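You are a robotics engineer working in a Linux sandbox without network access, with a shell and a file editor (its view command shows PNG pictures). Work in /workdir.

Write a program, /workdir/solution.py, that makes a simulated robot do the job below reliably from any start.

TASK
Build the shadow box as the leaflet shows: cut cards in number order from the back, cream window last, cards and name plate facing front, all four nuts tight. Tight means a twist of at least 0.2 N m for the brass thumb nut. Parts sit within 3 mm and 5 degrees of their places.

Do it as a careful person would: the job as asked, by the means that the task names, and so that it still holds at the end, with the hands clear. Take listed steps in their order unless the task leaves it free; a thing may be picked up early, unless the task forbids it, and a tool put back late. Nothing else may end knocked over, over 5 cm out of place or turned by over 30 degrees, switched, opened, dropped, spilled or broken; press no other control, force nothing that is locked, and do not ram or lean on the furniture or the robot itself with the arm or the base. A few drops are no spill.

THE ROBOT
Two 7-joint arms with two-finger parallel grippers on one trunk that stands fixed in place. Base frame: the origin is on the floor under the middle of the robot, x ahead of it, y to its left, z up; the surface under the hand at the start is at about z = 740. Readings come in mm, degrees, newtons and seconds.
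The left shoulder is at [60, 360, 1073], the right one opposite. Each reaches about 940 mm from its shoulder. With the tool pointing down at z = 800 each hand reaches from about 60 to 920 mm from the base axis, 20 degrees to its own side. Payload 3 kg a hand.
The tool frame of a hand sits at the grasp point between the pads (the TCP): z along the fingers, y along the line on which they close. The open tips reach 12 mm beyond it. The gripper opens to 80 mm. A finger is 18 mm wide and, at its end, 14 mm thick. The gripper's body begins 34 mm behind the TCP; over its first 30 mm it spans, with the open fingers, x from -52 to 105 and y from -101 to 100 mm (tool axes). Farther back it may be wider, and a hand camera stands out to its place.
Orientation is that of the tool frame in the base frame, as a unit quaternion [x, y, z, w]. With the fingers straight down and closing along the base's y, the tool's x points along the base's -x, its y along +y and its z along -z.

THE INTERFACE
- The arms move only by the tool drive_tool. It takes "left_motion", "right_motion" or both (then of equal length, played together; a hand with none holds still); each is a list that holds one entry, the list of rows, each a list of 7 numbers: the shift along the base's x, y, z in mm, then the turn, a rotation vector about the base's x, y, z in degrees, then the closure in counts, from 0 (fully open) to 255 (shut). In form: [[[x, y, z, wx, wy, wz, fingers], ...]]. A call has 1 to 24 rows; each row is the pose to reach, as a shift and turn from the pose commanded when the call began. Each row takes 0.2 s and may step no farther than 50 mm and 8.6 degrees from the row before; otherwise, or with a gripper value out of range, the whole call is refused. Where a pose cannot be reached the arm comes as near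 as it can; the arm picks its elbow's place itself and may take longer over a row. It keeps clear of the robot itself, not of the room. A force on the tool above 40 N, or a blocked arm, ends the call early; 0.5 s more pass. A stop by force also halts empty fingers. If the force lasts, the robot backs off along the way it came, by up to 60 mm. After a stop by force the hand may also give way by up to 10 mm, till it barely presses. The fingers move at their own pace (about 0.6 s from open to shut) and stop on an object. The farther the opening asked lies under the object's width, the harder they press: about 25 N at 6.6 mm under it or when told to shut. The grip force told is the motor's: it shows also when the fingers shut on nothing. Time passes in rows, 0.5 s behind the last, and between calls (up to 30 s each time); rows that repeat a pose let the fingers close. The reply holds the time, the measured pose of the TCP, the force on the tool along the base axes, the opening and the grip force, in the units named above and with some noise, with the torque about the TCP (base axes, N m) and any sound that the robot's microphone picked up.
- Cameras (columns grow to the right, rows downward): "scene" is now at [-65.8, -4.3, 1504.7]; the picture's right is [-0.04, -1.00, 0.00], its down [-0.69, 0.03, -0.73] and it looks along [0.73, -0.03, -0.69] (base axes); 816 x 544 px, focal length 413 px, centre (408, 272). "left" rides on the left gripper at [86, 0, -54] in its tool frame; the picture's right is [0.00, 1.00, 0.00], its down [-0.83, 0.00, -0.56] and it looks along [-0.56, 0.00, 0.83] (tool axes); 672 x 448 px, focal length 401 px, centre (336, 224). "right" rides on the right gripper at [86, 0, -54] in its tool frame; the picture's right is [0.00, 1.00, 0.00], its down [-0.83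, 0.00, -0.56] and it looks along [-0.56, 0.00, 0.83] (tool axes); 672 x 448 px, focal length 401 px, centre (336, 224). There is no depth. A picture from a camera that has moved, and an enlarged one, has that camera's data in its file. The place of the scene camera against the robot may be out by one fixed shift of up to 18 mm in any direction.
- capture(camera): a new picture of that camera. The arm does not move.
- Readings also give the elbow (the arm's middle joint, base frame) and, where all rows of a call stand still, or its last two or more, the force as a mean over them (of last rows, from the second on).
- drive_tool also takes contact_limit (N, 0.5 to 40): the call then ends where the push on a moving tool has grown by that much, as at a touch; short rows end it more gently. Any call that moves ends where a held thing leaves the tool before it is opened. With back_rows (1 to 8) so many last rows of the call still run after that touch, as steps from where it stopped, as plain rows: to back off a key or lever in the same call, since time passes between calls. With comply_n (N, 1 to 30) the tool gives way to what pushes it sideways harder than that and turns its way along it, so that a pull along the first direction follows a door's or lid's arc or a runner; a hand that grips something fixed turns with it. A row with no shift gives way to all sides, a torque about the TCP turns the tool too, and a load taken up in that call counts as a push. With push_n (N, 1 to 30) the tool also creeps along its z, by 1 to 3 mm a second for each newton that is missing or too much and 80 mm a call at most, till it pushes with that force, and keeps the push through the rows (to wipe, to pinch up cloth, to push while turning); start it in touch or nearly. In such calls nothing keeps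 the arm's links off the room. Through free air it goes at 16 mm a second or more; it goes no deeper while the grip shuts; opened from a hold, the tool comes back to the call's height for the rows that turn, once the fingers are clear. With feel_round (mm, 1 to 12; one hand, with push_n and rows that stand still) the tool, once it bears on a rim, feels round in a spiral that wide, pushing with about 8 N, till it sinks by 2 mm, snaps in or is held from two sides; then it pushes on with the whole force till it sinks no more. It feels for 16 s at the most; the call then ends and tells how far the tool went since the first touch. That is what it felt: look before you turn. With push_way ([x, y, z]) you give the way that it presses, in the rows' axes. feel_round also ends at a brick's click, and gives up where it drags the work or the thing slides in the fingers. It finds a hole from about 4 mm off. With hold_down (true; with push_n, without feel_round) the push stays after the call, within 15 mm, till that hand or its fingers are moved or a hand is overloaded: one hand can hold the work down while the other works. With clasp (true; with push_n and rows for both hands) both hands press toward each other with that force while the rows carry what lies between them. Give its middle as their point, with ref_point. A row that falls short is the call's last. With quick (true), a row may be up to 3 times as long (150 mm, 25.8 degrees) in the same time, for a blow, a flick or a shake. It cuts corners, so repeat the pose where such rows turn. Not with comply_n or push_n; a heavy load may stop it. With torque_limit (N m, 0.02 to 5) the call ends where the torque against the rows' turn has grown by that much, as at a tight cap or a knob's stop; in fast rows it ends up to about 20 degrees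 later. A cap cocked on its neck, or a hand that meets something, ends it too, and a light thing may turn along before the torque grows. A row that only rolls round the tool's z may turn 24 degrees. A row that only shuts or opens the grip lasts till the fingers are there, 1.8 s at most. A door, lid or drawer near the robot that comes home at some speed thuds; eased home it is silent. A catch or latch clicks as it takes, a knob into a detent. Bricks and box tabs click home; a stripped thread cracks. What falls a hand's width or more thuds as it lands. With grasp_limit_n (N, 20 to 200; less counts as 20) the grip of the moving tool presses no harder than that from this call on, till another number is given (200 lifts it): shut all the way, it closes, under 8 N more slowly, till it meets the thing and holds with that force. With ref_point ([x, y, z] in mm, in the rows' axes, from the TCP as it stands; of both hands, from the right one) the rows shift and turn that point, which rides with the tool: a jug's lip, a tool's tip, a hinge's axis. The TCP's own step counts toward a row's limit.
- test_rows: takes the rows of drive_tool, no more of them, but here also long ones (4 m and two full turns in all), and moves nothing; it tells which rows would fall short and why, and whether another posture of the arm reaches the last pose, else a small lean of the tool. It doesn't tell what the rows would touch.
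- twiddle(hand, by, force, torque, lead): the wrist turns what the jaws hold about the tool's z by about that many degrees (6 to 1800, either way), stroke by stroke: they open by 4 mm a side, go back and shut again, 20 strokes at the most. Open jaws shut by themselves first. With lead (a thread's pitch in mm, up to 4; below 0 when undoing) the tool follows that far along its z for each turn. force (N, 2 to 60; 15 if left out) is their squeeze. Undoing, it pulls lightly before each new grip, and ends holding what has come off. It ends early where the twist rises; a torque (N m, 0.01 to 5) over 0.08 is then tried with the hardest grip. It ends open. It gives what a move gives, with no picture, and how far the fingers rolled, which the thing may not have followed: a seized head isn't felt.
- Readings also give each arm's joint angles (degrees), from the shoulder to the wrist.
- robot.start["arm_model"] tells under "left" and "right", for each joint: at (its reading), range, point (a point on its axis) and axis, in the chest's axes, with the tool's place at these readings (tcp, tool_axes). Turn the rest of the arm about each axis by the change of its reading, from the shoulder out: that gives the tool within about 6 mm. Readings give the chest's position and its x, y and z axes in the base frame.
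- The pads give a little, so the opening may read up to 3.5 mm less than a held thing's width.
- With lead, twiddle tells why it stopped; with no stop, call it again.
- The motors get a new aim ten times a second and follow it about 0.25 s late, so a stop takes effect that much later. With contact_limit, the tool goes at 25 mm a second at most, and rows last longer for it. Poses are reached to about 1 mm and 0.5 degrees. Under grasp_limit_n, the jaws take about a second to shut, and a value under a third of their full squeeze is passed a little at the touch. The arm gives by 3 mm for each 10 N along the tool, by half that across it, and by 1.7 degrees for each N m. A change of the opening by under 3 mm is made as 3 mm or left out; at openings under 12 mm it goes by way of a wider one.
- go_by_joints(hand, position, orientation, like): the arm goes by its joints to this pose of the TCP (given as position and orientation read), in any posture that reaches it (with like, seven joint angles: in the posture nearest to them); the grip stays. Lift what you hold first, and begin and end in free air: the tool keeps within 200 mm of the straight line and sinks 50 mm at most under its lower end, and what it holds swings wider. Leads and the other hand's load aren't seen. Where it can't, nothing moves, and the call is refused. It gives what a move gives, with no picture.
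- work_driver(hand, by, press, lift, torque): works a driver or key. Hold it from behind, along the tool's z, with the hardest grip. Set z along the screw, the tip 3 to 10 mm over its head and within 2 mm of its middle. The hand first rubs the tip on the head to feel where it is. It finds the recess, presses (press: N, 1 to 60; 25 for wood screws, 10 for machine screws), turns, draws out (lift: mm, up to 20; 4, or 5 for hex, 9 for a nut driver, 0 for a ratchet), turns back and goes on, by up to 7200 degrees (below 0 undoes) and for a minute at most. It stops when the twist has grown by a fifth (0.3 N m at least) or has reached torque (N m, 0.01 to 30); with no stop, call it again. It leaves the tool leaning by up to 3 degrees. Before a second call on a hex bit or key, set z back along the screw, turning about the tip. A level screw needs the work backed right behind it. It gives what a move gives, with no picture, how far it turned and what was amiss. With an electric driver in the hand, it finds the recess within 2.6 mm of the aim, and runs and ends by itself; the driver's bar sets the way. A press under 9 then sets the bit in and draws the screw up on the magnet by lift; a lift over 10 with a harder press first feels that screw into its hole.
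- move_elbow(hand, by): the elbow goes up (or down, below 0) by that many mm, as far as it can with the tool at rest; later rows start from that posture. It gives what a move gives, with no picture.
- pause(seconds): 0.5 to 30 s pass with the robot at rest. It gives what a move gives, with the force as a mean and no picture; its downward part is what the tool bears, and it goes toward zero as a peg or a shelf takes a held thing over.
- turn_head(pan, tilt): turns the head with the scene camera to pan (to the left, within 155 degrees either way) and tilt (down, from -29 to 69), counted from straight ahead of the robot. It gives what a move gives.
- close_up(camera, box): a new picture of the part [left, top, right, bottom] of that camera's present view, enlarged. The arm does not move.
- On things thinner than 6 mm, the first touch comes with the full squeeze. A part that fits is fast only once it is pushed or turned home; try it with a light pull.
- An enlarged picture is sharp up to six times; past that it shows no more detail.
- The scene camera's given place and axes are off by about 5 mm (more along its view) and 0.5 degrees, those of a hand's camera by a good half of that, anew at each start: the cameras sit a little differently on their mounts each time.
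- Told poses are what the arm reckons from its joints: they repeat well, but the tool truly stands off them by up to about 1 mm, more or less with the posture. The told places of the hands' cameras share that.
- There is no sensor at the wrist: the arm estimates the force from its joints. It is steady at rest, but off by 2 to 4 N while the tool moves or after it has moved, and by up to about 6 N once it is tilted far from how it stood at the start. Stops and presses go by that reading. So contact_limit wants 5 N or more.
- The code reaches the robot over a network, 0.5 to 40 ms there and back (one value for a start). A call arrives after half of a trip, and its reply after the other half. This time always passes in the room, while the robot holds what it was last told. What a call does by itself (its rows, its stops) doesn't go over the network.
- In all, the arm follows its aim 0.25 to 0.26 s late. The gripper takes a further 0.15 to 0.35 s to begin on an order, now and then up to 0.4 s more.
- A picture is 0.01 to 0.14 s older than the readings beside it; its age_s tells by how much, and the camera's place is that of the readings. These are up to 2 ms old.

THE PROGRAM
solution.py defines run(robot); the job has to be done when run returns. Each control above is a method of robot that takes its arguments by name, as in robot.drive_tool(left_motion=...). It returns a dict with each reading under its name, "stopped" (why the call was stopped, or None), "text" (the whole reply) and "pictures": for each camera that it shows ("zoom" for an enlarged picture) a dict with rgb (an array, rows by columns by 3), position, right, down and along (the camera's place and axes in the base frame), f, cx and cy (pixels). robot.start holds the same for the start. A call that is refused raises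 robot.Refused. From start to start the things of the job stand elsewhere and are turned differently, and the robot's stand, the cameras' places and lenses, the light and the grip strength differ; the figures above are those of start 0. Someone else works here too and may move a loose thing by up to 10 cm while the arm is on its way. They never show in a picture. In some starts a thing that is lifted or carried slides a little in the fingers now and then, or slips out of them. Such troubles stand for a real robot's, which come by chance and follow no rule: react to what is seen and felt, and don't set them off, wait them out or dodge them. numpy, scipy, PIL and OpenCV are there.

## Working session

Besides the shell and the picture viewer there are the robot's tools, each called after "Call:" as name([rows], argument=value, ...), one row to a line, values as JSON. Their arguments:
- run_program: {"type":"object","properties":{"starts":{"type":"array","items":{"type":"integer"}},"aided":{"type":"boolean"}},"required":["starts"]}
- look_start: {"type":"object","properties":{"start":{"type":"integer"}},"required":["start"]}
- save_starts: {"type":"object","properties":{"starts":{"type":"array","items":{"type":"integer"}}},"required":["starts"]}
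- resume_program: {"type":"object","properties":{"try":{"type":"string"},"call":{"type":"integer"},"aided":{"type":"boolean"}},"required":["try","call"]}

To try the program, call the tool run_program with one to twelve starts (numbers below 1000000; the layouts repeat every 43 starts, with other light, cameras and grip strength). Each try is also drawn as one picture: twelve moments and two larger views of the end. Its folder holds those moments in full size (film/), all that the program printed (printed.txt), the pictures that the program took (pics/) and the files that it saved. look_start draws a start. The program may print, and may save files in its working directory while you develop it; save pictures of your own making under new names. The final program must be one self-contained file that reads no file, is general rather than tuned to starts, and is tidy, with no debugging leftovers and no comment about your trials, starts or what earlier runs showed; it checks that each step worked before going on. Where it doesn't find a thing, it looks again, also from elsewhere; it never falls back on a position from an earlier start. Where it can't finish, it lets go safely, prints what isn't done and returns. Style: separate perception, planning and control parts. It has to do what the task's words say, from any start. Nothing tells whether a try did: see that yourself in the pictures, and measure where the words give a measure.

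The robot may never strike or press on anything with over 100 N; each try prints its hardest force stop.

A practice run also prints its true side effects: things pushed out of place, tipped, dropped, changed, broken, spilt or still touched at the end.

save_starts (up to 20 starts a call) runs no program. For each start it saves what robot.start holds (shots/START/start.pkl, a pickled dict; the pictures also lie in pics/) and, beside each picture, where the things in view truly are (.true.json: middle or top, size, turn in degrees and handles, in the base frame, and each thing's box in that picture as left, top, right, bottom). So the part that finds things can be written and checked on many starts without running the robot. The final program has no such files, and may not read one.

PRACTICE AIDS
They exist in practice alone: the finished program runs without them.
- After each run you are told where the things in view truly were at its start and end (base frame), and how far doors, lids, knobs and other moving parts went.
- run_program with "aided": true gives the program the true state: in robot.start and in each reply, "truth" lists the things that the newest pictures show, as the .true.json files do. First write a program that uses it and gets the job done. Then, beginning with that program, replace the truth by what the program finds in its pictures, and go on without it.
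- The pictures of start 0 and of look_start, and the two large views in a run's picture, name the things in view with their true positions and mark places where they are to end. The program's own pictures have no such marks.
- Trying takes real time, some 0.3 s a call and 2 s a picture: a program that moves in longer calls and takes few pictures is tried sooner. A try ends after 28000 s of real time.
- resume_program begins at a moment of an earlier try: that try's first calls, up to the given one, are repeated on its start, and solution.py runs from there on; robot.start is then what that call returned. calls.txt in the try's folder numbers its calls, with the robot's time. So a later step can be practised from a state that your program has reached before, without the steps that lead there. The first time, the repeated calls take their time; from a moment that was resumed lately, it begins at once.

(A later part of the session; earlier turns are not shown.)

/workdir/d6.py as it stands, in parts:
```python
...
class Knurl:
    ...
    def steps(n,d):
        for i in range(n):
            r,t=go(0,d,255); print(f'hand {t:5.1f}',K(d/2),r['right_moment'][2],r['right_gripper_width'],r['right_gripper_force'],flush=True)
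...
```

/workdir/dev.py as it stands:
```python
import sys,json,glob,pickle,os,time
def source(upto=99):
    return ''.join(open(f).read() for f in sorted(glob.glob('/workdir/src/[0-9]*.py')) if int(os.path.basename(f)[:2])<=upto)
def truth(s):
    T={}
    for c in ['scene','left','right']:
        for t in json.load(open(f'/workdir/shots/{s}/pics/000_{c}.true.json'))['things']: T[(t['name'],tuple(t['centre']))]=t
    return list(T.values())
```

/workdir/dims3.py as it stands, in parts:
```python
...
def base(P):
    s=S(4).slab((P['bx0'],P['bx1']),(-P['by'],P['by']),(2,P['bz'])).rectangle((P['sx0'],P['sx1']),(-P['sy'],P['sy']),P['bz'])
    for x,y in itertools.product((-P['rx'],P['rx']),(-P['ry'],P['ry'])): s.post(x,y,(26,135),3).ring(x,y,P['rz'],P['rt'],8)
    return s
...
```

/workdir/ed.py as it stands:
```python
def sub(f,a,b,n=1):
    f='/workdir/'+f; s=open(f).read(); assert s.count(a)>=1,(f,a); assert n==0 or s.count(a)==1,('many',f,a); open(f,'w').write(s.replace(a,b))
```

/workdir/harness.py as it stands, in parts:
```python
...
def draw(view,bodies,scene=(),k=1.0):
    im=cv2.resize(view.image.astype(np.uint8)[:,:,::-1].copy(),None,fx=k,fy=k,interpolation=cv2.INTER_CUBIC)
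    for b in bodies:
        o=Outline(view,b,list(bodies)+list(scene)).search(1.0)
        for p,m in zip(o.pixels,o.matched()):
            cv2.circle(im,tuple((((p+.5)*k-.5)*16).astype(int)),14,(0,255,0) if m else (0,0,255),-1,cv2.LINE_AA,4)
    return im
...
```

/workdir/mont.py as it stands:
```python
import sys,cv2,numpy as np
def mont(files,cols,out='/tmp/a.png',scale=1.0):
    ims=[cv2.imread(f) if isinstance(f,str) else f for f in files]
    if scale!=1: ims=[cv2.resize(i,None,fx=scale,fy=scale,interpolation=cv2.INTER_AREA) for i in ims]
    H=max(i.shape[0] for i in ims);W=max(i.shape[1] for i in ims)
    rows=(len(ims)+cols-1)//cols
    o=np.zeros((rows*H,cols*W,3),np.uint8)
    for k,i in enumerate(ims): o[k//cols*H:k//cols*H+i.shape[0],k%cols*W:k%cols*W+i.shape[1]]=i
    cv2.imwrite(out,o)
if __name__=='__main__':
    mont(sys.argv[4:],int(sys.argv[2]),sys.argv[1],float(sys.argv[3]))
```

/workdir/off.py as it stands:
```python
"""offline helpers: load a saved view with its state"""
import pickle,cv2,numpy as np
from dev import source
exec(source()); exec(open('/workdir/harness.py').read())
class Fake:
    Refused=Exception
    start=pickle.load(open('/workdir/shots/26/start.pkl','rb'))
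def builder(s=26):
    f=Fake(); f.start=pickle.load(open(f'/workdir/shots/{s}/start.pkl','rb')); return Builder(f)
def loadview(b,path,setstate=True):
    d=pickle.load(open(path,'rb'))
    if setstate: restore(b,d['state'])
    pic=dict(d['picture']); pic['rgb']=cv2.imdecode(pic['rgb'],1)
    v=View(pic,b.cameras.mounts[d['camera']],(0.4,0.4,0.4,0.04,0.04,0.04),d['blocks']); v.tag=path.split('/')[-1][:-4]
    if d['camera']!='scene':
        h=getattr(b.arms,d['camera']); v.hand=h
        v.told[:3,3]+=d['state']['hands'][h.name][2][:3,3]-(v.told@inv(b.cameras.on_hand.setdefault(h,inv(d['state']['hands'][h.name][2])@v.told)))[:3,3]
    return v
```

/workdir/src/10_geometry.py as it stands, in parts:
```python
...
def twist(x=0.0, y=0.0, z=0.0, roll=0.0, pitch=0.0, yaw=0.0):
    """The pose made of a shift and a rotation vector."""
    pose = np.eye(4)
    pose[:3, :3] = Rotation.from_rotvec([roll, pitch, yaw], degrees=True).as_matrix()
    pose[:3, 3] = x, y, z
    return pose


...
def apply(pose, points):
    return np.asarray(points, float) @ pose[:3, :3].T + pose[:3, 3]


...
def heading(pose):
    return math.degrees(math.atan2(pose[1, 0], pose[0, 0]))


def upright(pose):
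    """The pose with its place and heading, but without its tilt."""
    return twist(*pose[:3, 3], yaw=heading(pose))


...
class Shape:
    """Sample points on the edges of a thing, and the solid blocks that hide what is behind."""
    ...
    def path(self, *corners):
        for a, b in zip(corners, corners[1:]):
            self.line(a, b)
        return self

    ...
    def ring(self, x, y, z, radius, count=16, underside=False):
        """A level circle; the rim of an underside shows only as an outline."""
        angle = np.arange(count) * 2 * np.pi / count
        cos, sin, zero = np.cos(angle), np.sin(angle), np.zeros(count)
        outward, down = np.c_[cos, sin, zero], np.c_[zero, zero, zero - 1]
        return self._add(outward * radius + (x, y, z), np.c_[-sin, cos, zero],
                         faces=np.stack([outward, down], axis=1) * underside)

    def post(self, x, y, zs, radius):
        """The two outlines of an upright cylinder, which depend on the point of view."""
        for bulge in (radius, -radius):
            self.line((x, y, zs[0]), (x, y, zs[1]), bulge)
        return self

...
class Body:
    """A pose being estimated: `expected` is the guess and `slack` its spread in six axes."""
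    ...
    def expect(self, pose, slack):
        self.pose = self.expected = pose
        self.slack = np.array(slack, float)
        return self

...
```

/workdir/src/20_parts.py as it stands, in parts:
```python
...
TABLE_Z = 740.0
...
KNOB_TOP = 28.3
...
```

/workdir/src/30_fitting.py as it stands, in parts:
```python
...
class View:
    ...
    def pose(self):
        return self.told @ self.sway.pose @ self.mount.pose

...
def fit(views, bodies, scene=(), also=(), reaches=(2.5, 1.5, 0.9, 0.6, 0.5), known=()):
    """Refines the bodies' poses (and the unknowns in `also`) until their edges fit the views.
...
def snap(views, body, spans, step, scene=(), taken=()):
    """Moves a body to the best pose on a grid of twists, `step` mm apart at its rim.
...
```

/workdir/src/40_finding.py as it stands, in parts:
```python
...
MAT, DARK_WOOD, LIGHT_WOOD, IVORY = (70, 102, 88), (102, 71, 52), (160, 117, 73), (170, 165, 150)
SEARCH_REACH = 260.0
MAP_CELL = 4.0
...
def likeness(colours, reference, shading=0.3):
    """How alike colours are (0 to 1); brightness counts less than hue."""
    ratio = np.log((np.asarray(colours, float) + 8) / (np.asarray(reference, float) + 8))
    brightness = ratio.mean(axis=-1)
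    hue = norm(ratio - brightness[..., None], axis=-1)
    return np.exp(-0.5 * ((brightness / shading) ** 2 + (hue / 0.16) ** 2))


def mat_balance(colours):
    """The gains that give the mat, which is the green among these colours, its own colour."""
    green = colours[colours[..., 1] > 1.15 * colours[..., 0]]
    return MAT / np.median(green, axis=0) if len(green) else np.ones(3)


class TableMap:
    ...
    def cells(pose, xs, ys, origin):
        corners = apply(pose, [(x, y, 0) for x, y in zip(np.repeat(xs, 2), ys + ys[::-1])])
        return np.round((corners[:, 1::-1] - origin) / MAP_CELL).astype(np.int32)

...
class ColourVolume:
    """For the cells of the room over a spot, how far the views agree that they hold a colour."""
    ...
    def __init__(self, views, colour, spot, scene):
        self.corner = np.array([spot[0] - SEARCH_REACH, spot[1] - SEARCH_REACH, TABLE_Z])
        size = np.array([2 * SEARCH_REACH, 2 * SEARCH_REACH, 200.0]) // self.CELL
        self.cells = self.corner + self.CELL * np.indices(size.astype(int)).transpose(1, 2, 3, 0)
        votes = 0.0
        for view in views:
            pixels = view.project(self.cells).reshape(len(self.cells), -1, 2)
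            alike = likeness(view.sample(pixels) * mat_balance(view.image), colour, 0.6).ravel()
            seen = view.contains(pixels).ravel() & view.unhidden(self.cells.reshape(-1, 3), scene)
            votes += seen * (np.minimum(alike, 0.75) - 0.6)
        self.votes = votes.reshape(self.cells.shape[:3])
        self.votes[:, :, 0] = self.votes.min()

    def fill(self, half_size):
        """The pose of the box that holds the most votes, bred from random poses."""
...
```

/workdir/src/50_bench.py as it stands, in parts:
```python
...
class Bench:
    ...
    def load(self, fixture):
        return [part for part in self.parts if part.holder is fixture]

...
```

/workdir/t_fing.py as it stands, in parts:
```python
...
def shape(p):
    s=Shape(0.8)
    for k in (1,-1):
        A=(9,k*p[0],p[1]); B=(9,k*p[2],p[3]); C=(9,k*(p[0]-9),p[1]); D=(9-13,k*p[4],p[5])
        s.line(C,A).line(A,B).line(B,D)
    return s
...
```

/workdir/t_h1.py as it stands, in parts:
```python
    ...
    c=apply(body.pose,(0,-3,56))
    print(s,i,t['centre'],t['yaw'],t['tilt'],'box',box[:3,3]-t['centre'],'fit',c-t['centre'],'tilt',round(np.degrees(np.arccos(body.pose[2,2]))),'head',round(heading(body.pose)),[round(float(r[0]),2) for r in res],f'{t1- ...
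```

View /tmp/a.png

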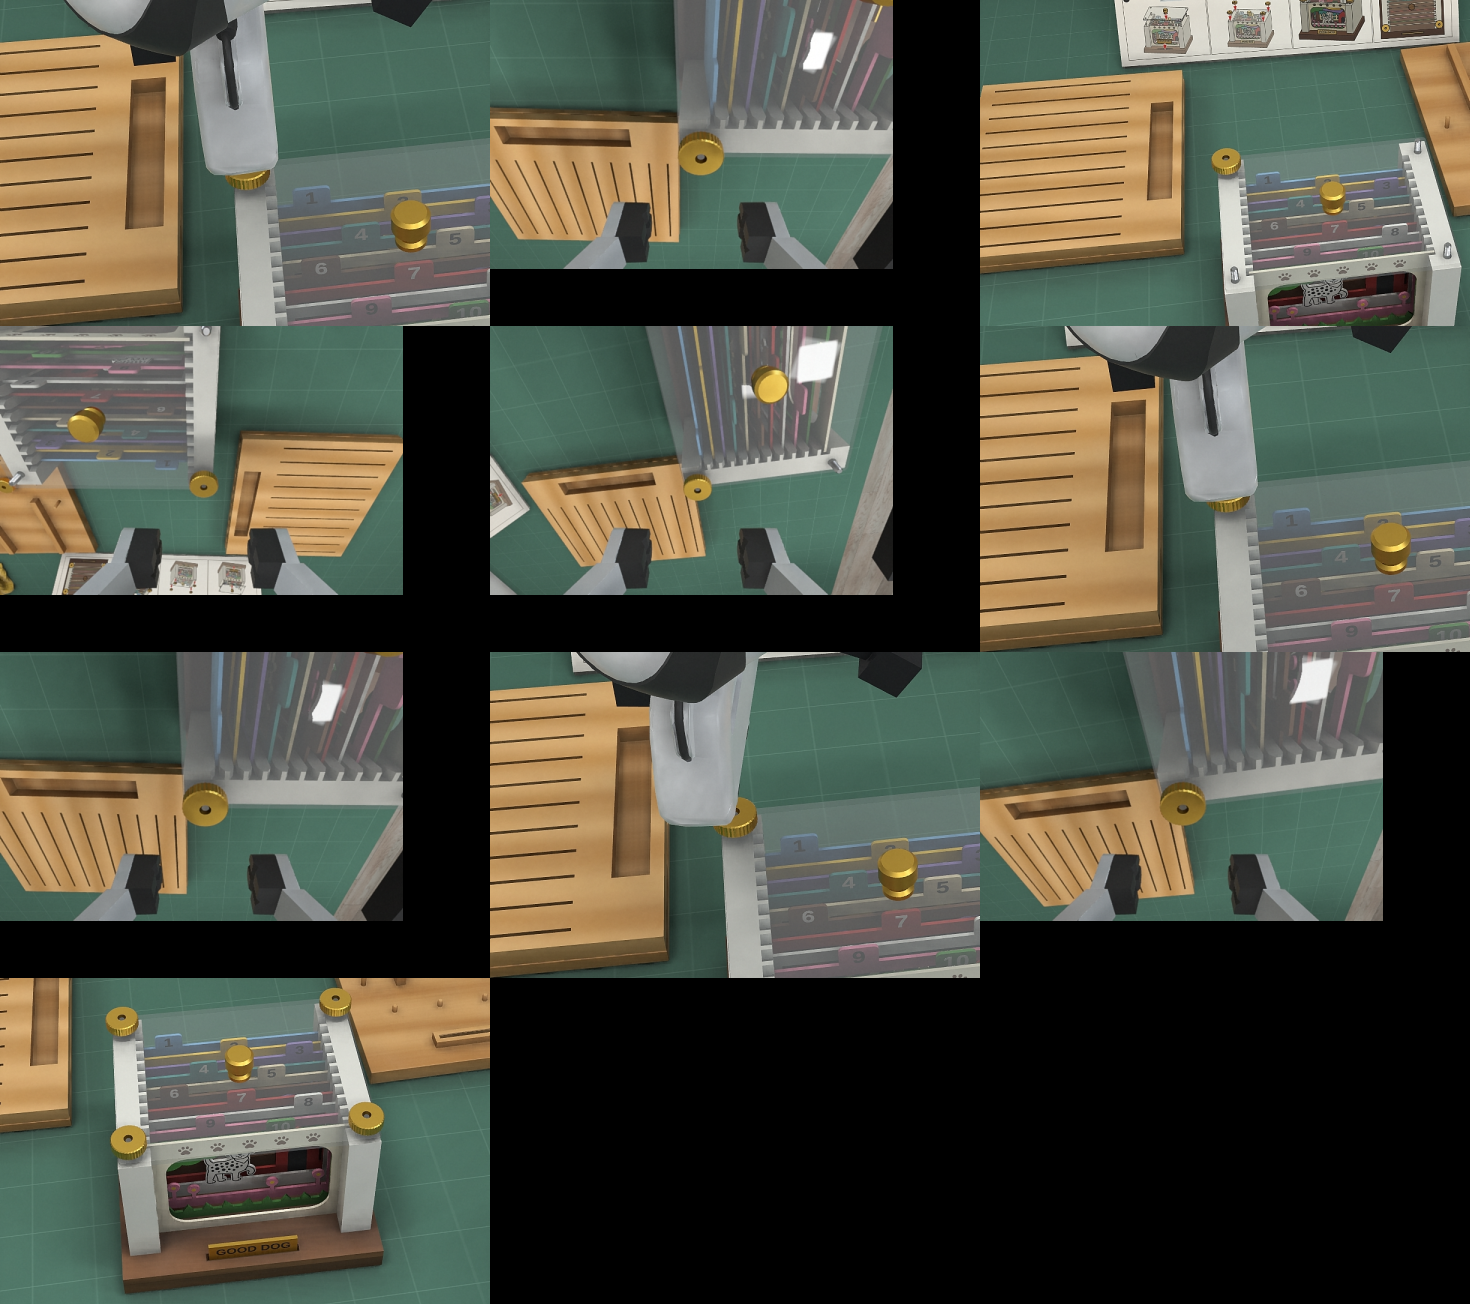

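```bash
cd /workdir && cat e5.py && cat > t_h2.py <<'E'
from off import *
from mont import mont
import sys
ims=[]
for s,i in ((0,0),(5,0),(9,1),(15,0)):
    b=builder(s); d=f'runs/045_start{s}'; D=pickle.load(open(f'{d}/drop{i}.pkl','rb'))
    views=[loadview(b,f'{d}/v/{t}.pkl') for t in D['views']]
    print(D['views'],[ (t['centre'],t['yaw'],t['tilt']) for t in D['truth'] if 'side' in t['name']])
    for v in views[:3]:
        im=v.image.astype(np.uint8)[:,:,::-1]
        m=likeness(v.image*mat_balance(v.image),IVORY,0.6)
        ims+= [cv2.resize(im,(336,224)),cv2.resize(cv2.cvtColor((m*255).astype(np.uint8),cv2.COLOR_GRAY2BGR),(336,224))]
rows=[np.hstack(ims[k:k+6]) for k in range(0,len(ims),6)]
cv2.imwrite('/tmp/a.png',np.vstack(rows))
E
python3 t_h2.py
```

```text
def run(robot):
    b=begin(robot); rng=seeded(robot)
    order=[0,1,[13,14][rng.integers(2)]]
    plan_drops({i:rng.uniform(0.2,0.95) for i in order})
    b.persist(b.survey); b.persist(b.bring_base); out=[]
    for i in order:
        step=b.steps[i]; log('=====','install%d'%i,step.part.name)
        try:
            b.lift(step,b.reach_for(step)); b.aim(step); P.drop=None; b.put_back(step); continue
        except Setback as s:
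            b.back_off()
        if not step.part.lost: continue
        b.park(*b.arms.hands); mark('drop%d'%i); spot=step.part.pose[:3,3].copy(); spot[2]=TABLE_Z+40
        views=[b.cameras.zoom([spot+(x,y,0) for x in (-170,170) for y in (-170,170)],0)]+b.look_round(step.hand,spot,(-60,20,100))
        r=P.capture(camera='scene'); T=[t for t in r['truth'] if 'card' not in t['name']]
        pickle.dump(dict(views=[v.tag for v in views],truth=T,step=i),open('drop%d.pkl'%i,'wb'))
        t=min([t for t in T if ['side','side','name','top'][min(i,i-11 if i>1 else i)] in t['name']],key=lambda t:norm(t['centre'][:2]-spot[:2]))
        out.append(f"{step.part.name} from {spot[:2]} -> {t['centre']} yaw {t['yaw']} tilt {t['tilt']}")
    print('.'*1500); print(*out,sep='\n')
['0072_scene', '0074_left', '0076_left', '0078_left'] [([695.0, 98.0, 765.0], -90.0, 104), ([715.0, -369.0, 814.0], -90.0, 0)]
['0072_scene', '0074_left', '0076_left', '0078_left'] [([748.0, 122.0, 816.0], 90.0, 6), ([765.0, -419.0, 814.0], -90.0, 0)]
['0100_scene', '0102_right', '0104_right', '0106_right'] [([541.0, 32.0, 770.0], 0.0, 86), ([688.0, -515.0, 820.0], -91.0, 5)]
['0073_scene', '0075_left', '0077_left', '0079_left'] [([685.0, 88.0, 820.0], 90.0, 19), ([715.0, -469.0, 814.0], -90.0, 0)]
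```

View /tmp/a.png

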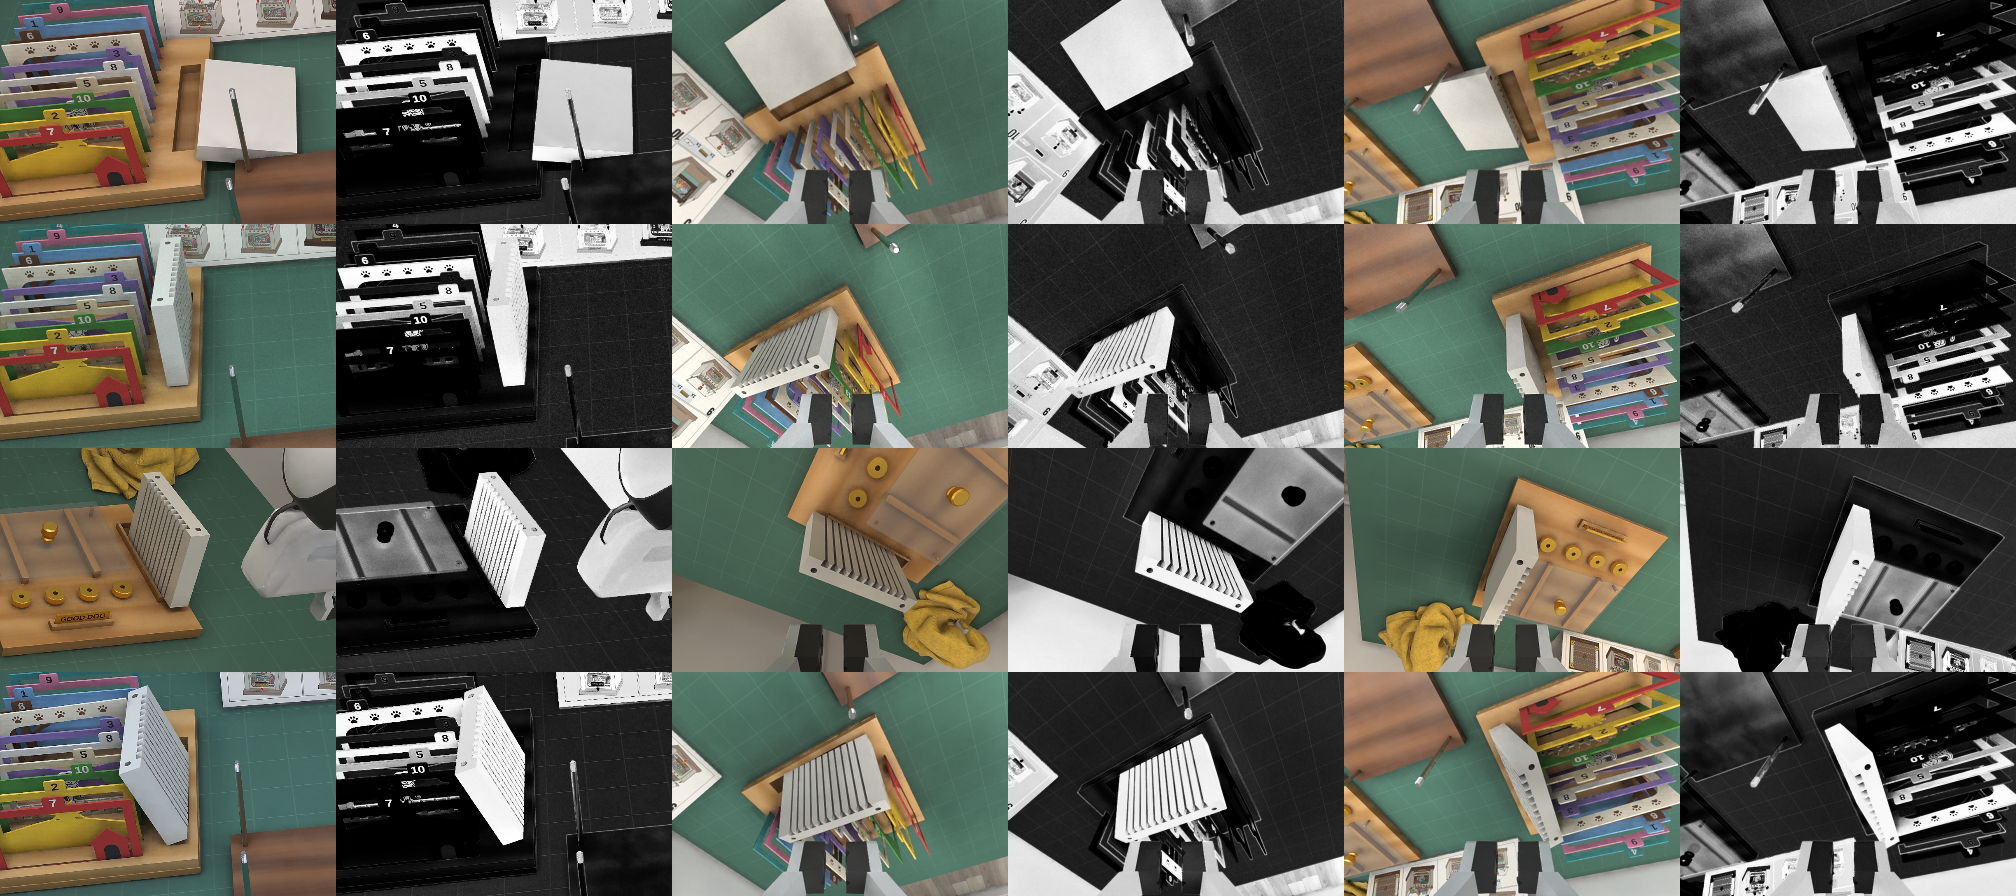

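```bash
cd /workdir && python3 - <<'E'
from ed import sub
sub('src/40_finding.py','''        votes = 0.0
        for view in views:''','''        votes, witnesses = 0.0, 0
        for view in views:''')
sub('src/40_finding.py','''            votes += seen * (np.minimum(alike, 0.75) - 0.6)
        self.votes = votes.reshape(self.cells.shape[:3])
''','''            votes += seen * (np.minimum(alike, 0.75) - 0.6)
            witnesses += seen
        votes -= 0.3 * np.maximum(3 - witnesses, 0)
        self.votes = votes.reshape(self.cells.shape[:3])
''')
sub('src/40_finding.py','SEARCH_REACH = 260.0','SEARCH_REACH = 190.0')
E
time python3 t_h1.py
```

```text
0 0 [695.0, 98.0, 765.0] -90.0 104 box [150.5  15.2  37.2] fit [148.8  16.4  38.8] tilt 147 head -90 [0.48, 0.45, 0.41, 0.38] 6s 1s 1s
0 1 [572.0, -296.0, 813.0] -96.0 14 box [-5.9  3.4  5.2] fit [-1.9 -0.6  8.7] tilt 165 head -6 [0.55, 0.36, 0.34, 0.28] 6s 1s 0s
5 0 [748.0, 122.0, 816.0] 90.0 6 box [133.6 -37.3 -10.4] fit [131.7 -38.5  -9.2] tilt 91 head 1 [0.55, 0.51, 0.45, 0.39] 6s 1s 1s
5 1 [527.0, -347.0, 815.0] -90.0 90 box [ 1.  18.5  9.4] fit [ 2.2 16.4 10.3] tilt 87 head -107 [0.22, 0.19, 0.17, 0.16] 6s 1s 1s
9 0 [541.0, 32.0, 770.0] 0.0 86 box [-6.3  2.6  2.1] fit [-6.1  1.4  4.9] tilt 101 head 157 [0.41, 0.4, 0.39, 0.36] 6s 1s 1s
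9 1 [688.0, -515.0, 820.0] -91.0 5 box [-1.2 -1.4 12.5] fit [-0.3 -1.1 12.2] tilt 177 head -1 [0.37, 0.33, 0.32, 0.25] 5s 1s 1s
15 0 [685.0, 88.0, 820.0] 90.0 19 box [3.2 3.2 7.4] fit [1.7 1.9 7.8] tilt 166 head 2 [0.41, 0.35, 0.33, 0.32] 5s 1s 1s
15 1 [703.0, -469.0, 819.0] -89.0 4 box [ 3.3  2.2 14.3] fit [ 1.   1.  12.3] tilt 176 head -179 [0.47, 0.42, 0.42, 0.37] 5s 1s 1s
20 0 [607.0, -30.0, 796.0] 66.0 0 box [305.5  -8.8  54.1] fit [308.7  -4.4  49. ] tilt 6 head -175 [0.49, 0.44, 0.44, 0.43] 6s 1s 0s
20 1 [440.0, -304.0, 796.0] -78.0 0 box [-19.8  43.3  17.5] fit [-21.8  39.3  19.3] tilt 81 head -56 [0.34, 0.31, 0.18, 0.14] 5s 1s 0s
25 0 [656.0, -28.0, 815.0] 90.0 6 box [235.5 -70.7 -54.1] fit [233.4 -70.8 -51.4] tilt 94 head 1 [0.41, 0.41, 0.36, 0.34] 6s 1s 1s
25 1 [589.0, -614.0, 770.0] 90.0 110 box [-4.8 -1.8  4.7] fit [-0.6 -0.3  1.1] tilt 110 head 0 [0.86, 0.81, 0.79, 0.69] 6s 1s 1s
27 0 [645.0, 73.0, 816.0] 90.0 6 box [265.4 -73.5 -10.8] fit [264.5 -74.3 -15.9] tilt 178 head 179 [0.42, 0.39, 0.38, 0.37] 6s 1s 0s
27 1 [375.0, -239.0, 815.0] -86.0 90 box [ -0.9  12.3 -10.2] fit [-2.7 11.9 -8.4] tilt 110 head -44 [0.3, 0.29, 0.26, 0.14] 5s 1s 0s
36 0 [537.0, 108.0, 776.0] 0.0 91 box [-5.  -1.3  0.3] fit [-4.3 -2.4  4. ] tilt 72 head -146 [0.57, 0.52, 0.47, 0.43] 6s 1s 0s
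36 1 [698.0, -419.0, 820.0] -90.0 4 box [ 1.9 -0.6 13. ] fit [ 1.2  0.1 11.3] tilt 175 head -180 [0.56, 0.53, 0.34, 0.33] 5s 1s 1s
real	1m50.177s
user	3m13.354s
sys	0m1.742s
```

```bash
cd /workdir && cat > t_h3.py <<'E'
from off import *
import glob,time,sys
np.set_printoptions(precision=1,suppress=True)
def fill(self,half_size,W=0.5):
    random = np.random.default_rng(0)
    inner = np.array(list(itertools.product(*[np.linspace(-half, half, max(2, round(half / 9))) for half in half_size])))*(0.95,0.6,0.9)
    points=np.vstack([inner,inner*(1,3.6,1)]); weights=np.repeat([1,-W],len(inner))
    places = random.choice(self.cells[self.votes >= np.quantile(self.votes, 0.97)], 20000)
    turns = Rotation.from_euler("zyx",random.uniform(-1,1,(len(places),3))*(180,15,15),degrees=True)
    for spread in np.geomspace(10, 1, 10):
        moved = places[:, None] + points @ turns.as_matrix().transpose(0, 2, 1)
        index = np.moveaxis((moved - self.corner) / self.CELL, -1, 0)
        score=map_coordinates(self.votes, index, order=1, mode="nearest")@weights
        ranks = np.argsort(-score)
        parents = np.repeat(ranks[:200], 25)
        noise = random.normal(0, spread, (2, len(parents), 3))
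        noise[:, ::25] = 0
        places = places[parents] + noise[0]
        turns = turns[parents] * Rotation.from_rotvec(noise[1], degrees=True)
    return twist(*places[0], *turns[0].as_rotvec(degrees=True))
for s in eval(sys.argv[1]):
  for i in (0,1):
    b=builder(s); d=f'runs/045_start{s}'; D=pickle.load(open(f'{d}/drop{i}.pkl','rb'))
    views=[loadview(b,f'{d}/v/{t}.pkl') for t in D['views']]; part=b.steps[i].part
    t=min([t for t in D['truth'] if 'side' in t['name'] and (t['centre'][1]>b.bench.base.pose[1,3])==(i==0)],key=lambda t:0)
    scene=[x for x in b.bench.things if x is not part and not x.lost]; t0=time.time()
    V=ColourVolume(views,IVORY,np.array(t['centre'])+(40,-30,0),scene); t1=time.time()
    box=fill(V,(75,12,56)); t2=time.time(); res=[]
    for flip in (twist(),twist(yaw=180)):
        body=Body(part.shape,box@flip@twist(0,3,-62))
        snap(views,body,(6,6,12,3.5,3.5,3.5),3.0,scene)
        sh,=fit(views,[body.expect(body.pose,(3,3,3,2,2,2))],scene,(),(3,2,1.5,0.9,0.6)); res.append((sh,body))
    res.sort(key=lambda r:-r[0]); body=res[0][1]
    c=apply(body.pose,(0,-3,56))
    print(s,i,t['centre'],t['yaw'],t['tilt'],'box',box[:3,3]-t['centre'],round(np.degrees(np.arccos(box[2,2]))),round(heading(box)),'fit',c-t['centre'],'tilt',round(np.degrees(np.arccos(body.pose[2,2]))),'head',round(heading(body.pose)),[round(float(r[0]),2) for r in res],f'{t1-t0:.0f}s {t2-t1:.0f}s {time.time()-t2:.0f}s',flush=True)
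E
export OMP_NUM_THREADS=1; (python3 t_h3.py 0,5,9,15 > /tmp/1.txt & python3 t_h3.py 20,25,27,36 > /tmp/2.txt; wait); cat /tmp/1.txt /tmp/2.txt
```

```text
0 0 [695.0, 98.0, 765.0] -90.0 104 box [-1.7 -5.1  4.9] 70 4 fit [-0.7 -0.1  1. ] tilt 76 head 179 [0.86, 0.78] 6s 1s 9s
0 1 [572.0, -296.0, 813.0] -96.0 14 box [ 2.6 -4.7 -0.4] 14 174 fit [-0.1 -0.3  0.6] tilt 14 head 174 [0.86, 0.5] 5s 1s 8s
5 0 [748.0, 122.0, 816.0] 90.0 6 box [-0.9  0.1  4.9] 1 2 fit [ 0.4 -0.   0.5] tilt 6 head 0 [0.97, 0.49] 6s 1s 9s
5 1 [527.0, -347.0, 815.0] -90.0 90 box [  8.4  39.  -19.3] 19 124 fit [ 17.8  44.8 -24.4] tilt 17 head -56 [0.21, 0.19] 5s 1s 6s
9 0 [541.0, 32.0, 770.0] 0.0 86 box [ -3.7 -15.8  21.9] 41 152 fit [ -5.6 -16.6  31. ] tilt 40 head 150 [0.27, 0.24] 5s 1s 8s
9 1 [688.0, -515.0, 820.0] -91.0 5 box [-1.8 -1.1  4.6] 4 -179 fit [-0.4  0.  -0.1] tilt 5 head 179 [0.99, 0.51] 5s 1s 9s
15 0 [685.0, 88.0, 820.0] 90.0 19 box [-1.8 -2.3  4.9] 19 1 fit [-0.   1.3  0.2] tilt 19 head -1 [0.94, 0.57] 6s 1s 10s
15 1 [703.0, -469.0, 819.0] -89.0 4 box [-1.1  0.4  5.3] 4 2 fit [0.9 0.4 0.4] tilt 4 head -179 [0.87, 0.47] 6s 1s 9s
20 0 [607.0, -30.0, 796.0] 66.0 0 box [ 0.8  1.8 -0.1] 2 156 fit [-0.1  0.8  0. ] tilt 0 head -24 [0.95, 0.54] 6s 1s 9s
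20 1 [440.0, -304.0, 796.0] -78.0 0 box [-13.8   4.4 -34.9] 81 -13 fit [-12.4   9.  -35.9] tilt 80 head -13 [0.26, 0.26] 5s 1s 3s
25 0 [656.0, -28.0, 815.0] 90.0 6 box [ 1.2 -0.8  8.7] 4 180 fit [ 0.2 -0.4  0.3] tilt 6 head 0 [0.98, 0.62] 6s 1s 9s
25 1 [589.0, -614.0, 770.0] 90.0 110 box [-0.3  2.9  1.9] 70 -177 fit [-0.6 -0.3  1.1] tilt 70 head 0 [0.81, 0.69] 5s 1s 8s
27 0 [645.0, 73.0, 816.0] 90.0 6 box [ 1.1 -0.4  9.3] 5 -180 fit [ 0.1 -0.4  0.2] tilt 6 head 0 [0.97, 0.6] 5s 1s 10s
27 1 [375.0, -239.0, 815.0] -86.0 90 box [-19.2  28.5 -47.5] 76 -50 fit [-22.   26.6 -47.2] tilt 76 head 134 [0.34, 0.27] 5s 1s 2s
36 0 [537.0, 108.0, 776.0] 0.0 91 box [ 18.1 -32.5  19.9] 28 -142 fit [ 25.8 -40.5   4.9] tilt 24 head -144 [0.41, 0.38] 6s 1s 8s
36 1 [698.0, -419.0, 820.0] -90.0 4 box [-1.8 -0.3  4. ] 3 2 fit [ 0.3  0.1 -0.2] tilt 4 head -180 [0.97, 0.5] 6s 1s 10s
```

```bash
cd /workdir && ls runs/045_start*/drop1[34].pkl && cat > t_h4.py <<'E'
from off import *
import glob,time,sys
np.set_printoptions(precision=1,suppress=True)
ims=[]
for f in sorted(glob.glob('runs/045_start*/drop14.pkl')):
    d=os.path.dirname(f); s=int(d.split('start')[1])
    b=builder(s); D=pickle.load(open(f,'rb'))
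    views=[loadview(b,f'{d}/v/{t}.pkl') for t in D['views']]; part=b.steps[14].part
    t=[t for t in D['truth'] if 'top' in t['name']][0]
    scene=[x for x in b.bench.things if x is not part and not x.lost]; t0=time.time()
    knob=Shape(3).ring(0, 0, KNOB_TOP, 9, 32).ring(0, 0, KNOB_TOP - 2, 11, 32).post(0, 0, (16, 26), 11)
    k=Body(knob,twist(t['centre'][0]+40,t['centre'][1]-30,TABLE_Z+18))
    snap(views,k,(110,110,16,0,0,0),2.0,(),[n.pose[:3,3] for n in b.bench.nuts]); t1=time.time()
    sh0,=fit(views,[k.expect(k.pose,(2,2,2,3,3,0.01))],scene)
    body=Body(part.shape,upright(k.pose))
    snap(views,body,(3,3,3,8,8,30),3.0,scene)
    sh,=fit(views,[body.expect(body.pose,(3,3,3,2,2,2))],scene,(),(3,2,1.5,0.9,0.6))
    c=apply(body.pose,(0,0,14.2))
    print(s,t['centre'],t['yaw'],t['tilt'],'knob',apply(k.pose,(0,0,14.2))-t['centre'],round(sh0,2),'fit',c-t['centre'],'tilt',round(np.degrees(np.arccos(body.pose[2,2]))),'head',round(heading(body.pose)),round(sh,2),f'{t1-t0:.0f}s {time.time()-t1:.0f}s',flush=True)
    ims.append(np.hstack([cv2.resize(draw(v,[body],scene),(480,320)) for v in views]))
cv2.imwrite('/tmp/a.png',np.vstack(ims))
E
python3 t_h4.py
```

```text
runs/045_start15/drop14.pkl
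runs/045_start20/drop14.pkl
runs/045_start25/drop13.pkl
runs/045_start27/drop14.pkl
runs/045_start36/drop13.pkl
runs/045_start5/drop14.pkl
runs/045_start9/drop14.pkl
15 [751.0, -338.0, 788.0] -90.0 3 knob [ 1.2  0.3 -0.6] 0.81 fit [ 0.8  0.3 -0.3] tilt 2 head 0 0.76 4s 11s
20 [692.0, -342.0, 787.0] -92.0 2 knob [ 0.4  0.  -0.4] 0.89 fit [0.4 0.1 0.1] tilt 2 head -2 0.78 4s 12s
27 [634.0, -279.0, 789.0] -89.0 4 knob [-0.6  0.5  0.2] 0.86 fit [-0.5  0.3  0.4] tilt 4 head 1 0.81 4s 11s
5 [558.0, -34.0, 824.0] -82.0 31 knob [123.2  20.  -51.1] 0.51 fit [121.4  21.5 -51. ] tilt 9 head -1 0.37 1s 7s
9 [628.0, -275.0, 786.0] -90.0 6 knob [-0.   0.   0.2] 0.96 fit [ 0.1 -0.1  0.5] tilt 6 head 0 0.94 4s 10s
```

View /tmp/a.png

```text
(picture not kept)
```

```bash
cd /workdir && cat ed.py && grep -n "support\|wrap(" src/* harness.py | head -20
```

```text
def sub(f,a,b,n=1):
    f='/workdir/'+f; s=open(f).read(); assert s.count(a)>=1,(f,a); assert n==0 or s.count(a)==1,('many',f,a); open(f,'w').write(s.replace(a,b))
src/10_geometry.py:42:def wrap(angle):
src/30_fitting.py:186:def support(views, body, scene=(), tolerance=0.5):
harness.py:71:        t=time.time(); r=_c(self,a,b,c); print('      pads',[round(support([v],x),2) for v,x in c],'sways',*[untwist(v.sway.pose)[:3] for v in b]); log('calibrate',r,f'{time.time()-t:.1f}s')
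```

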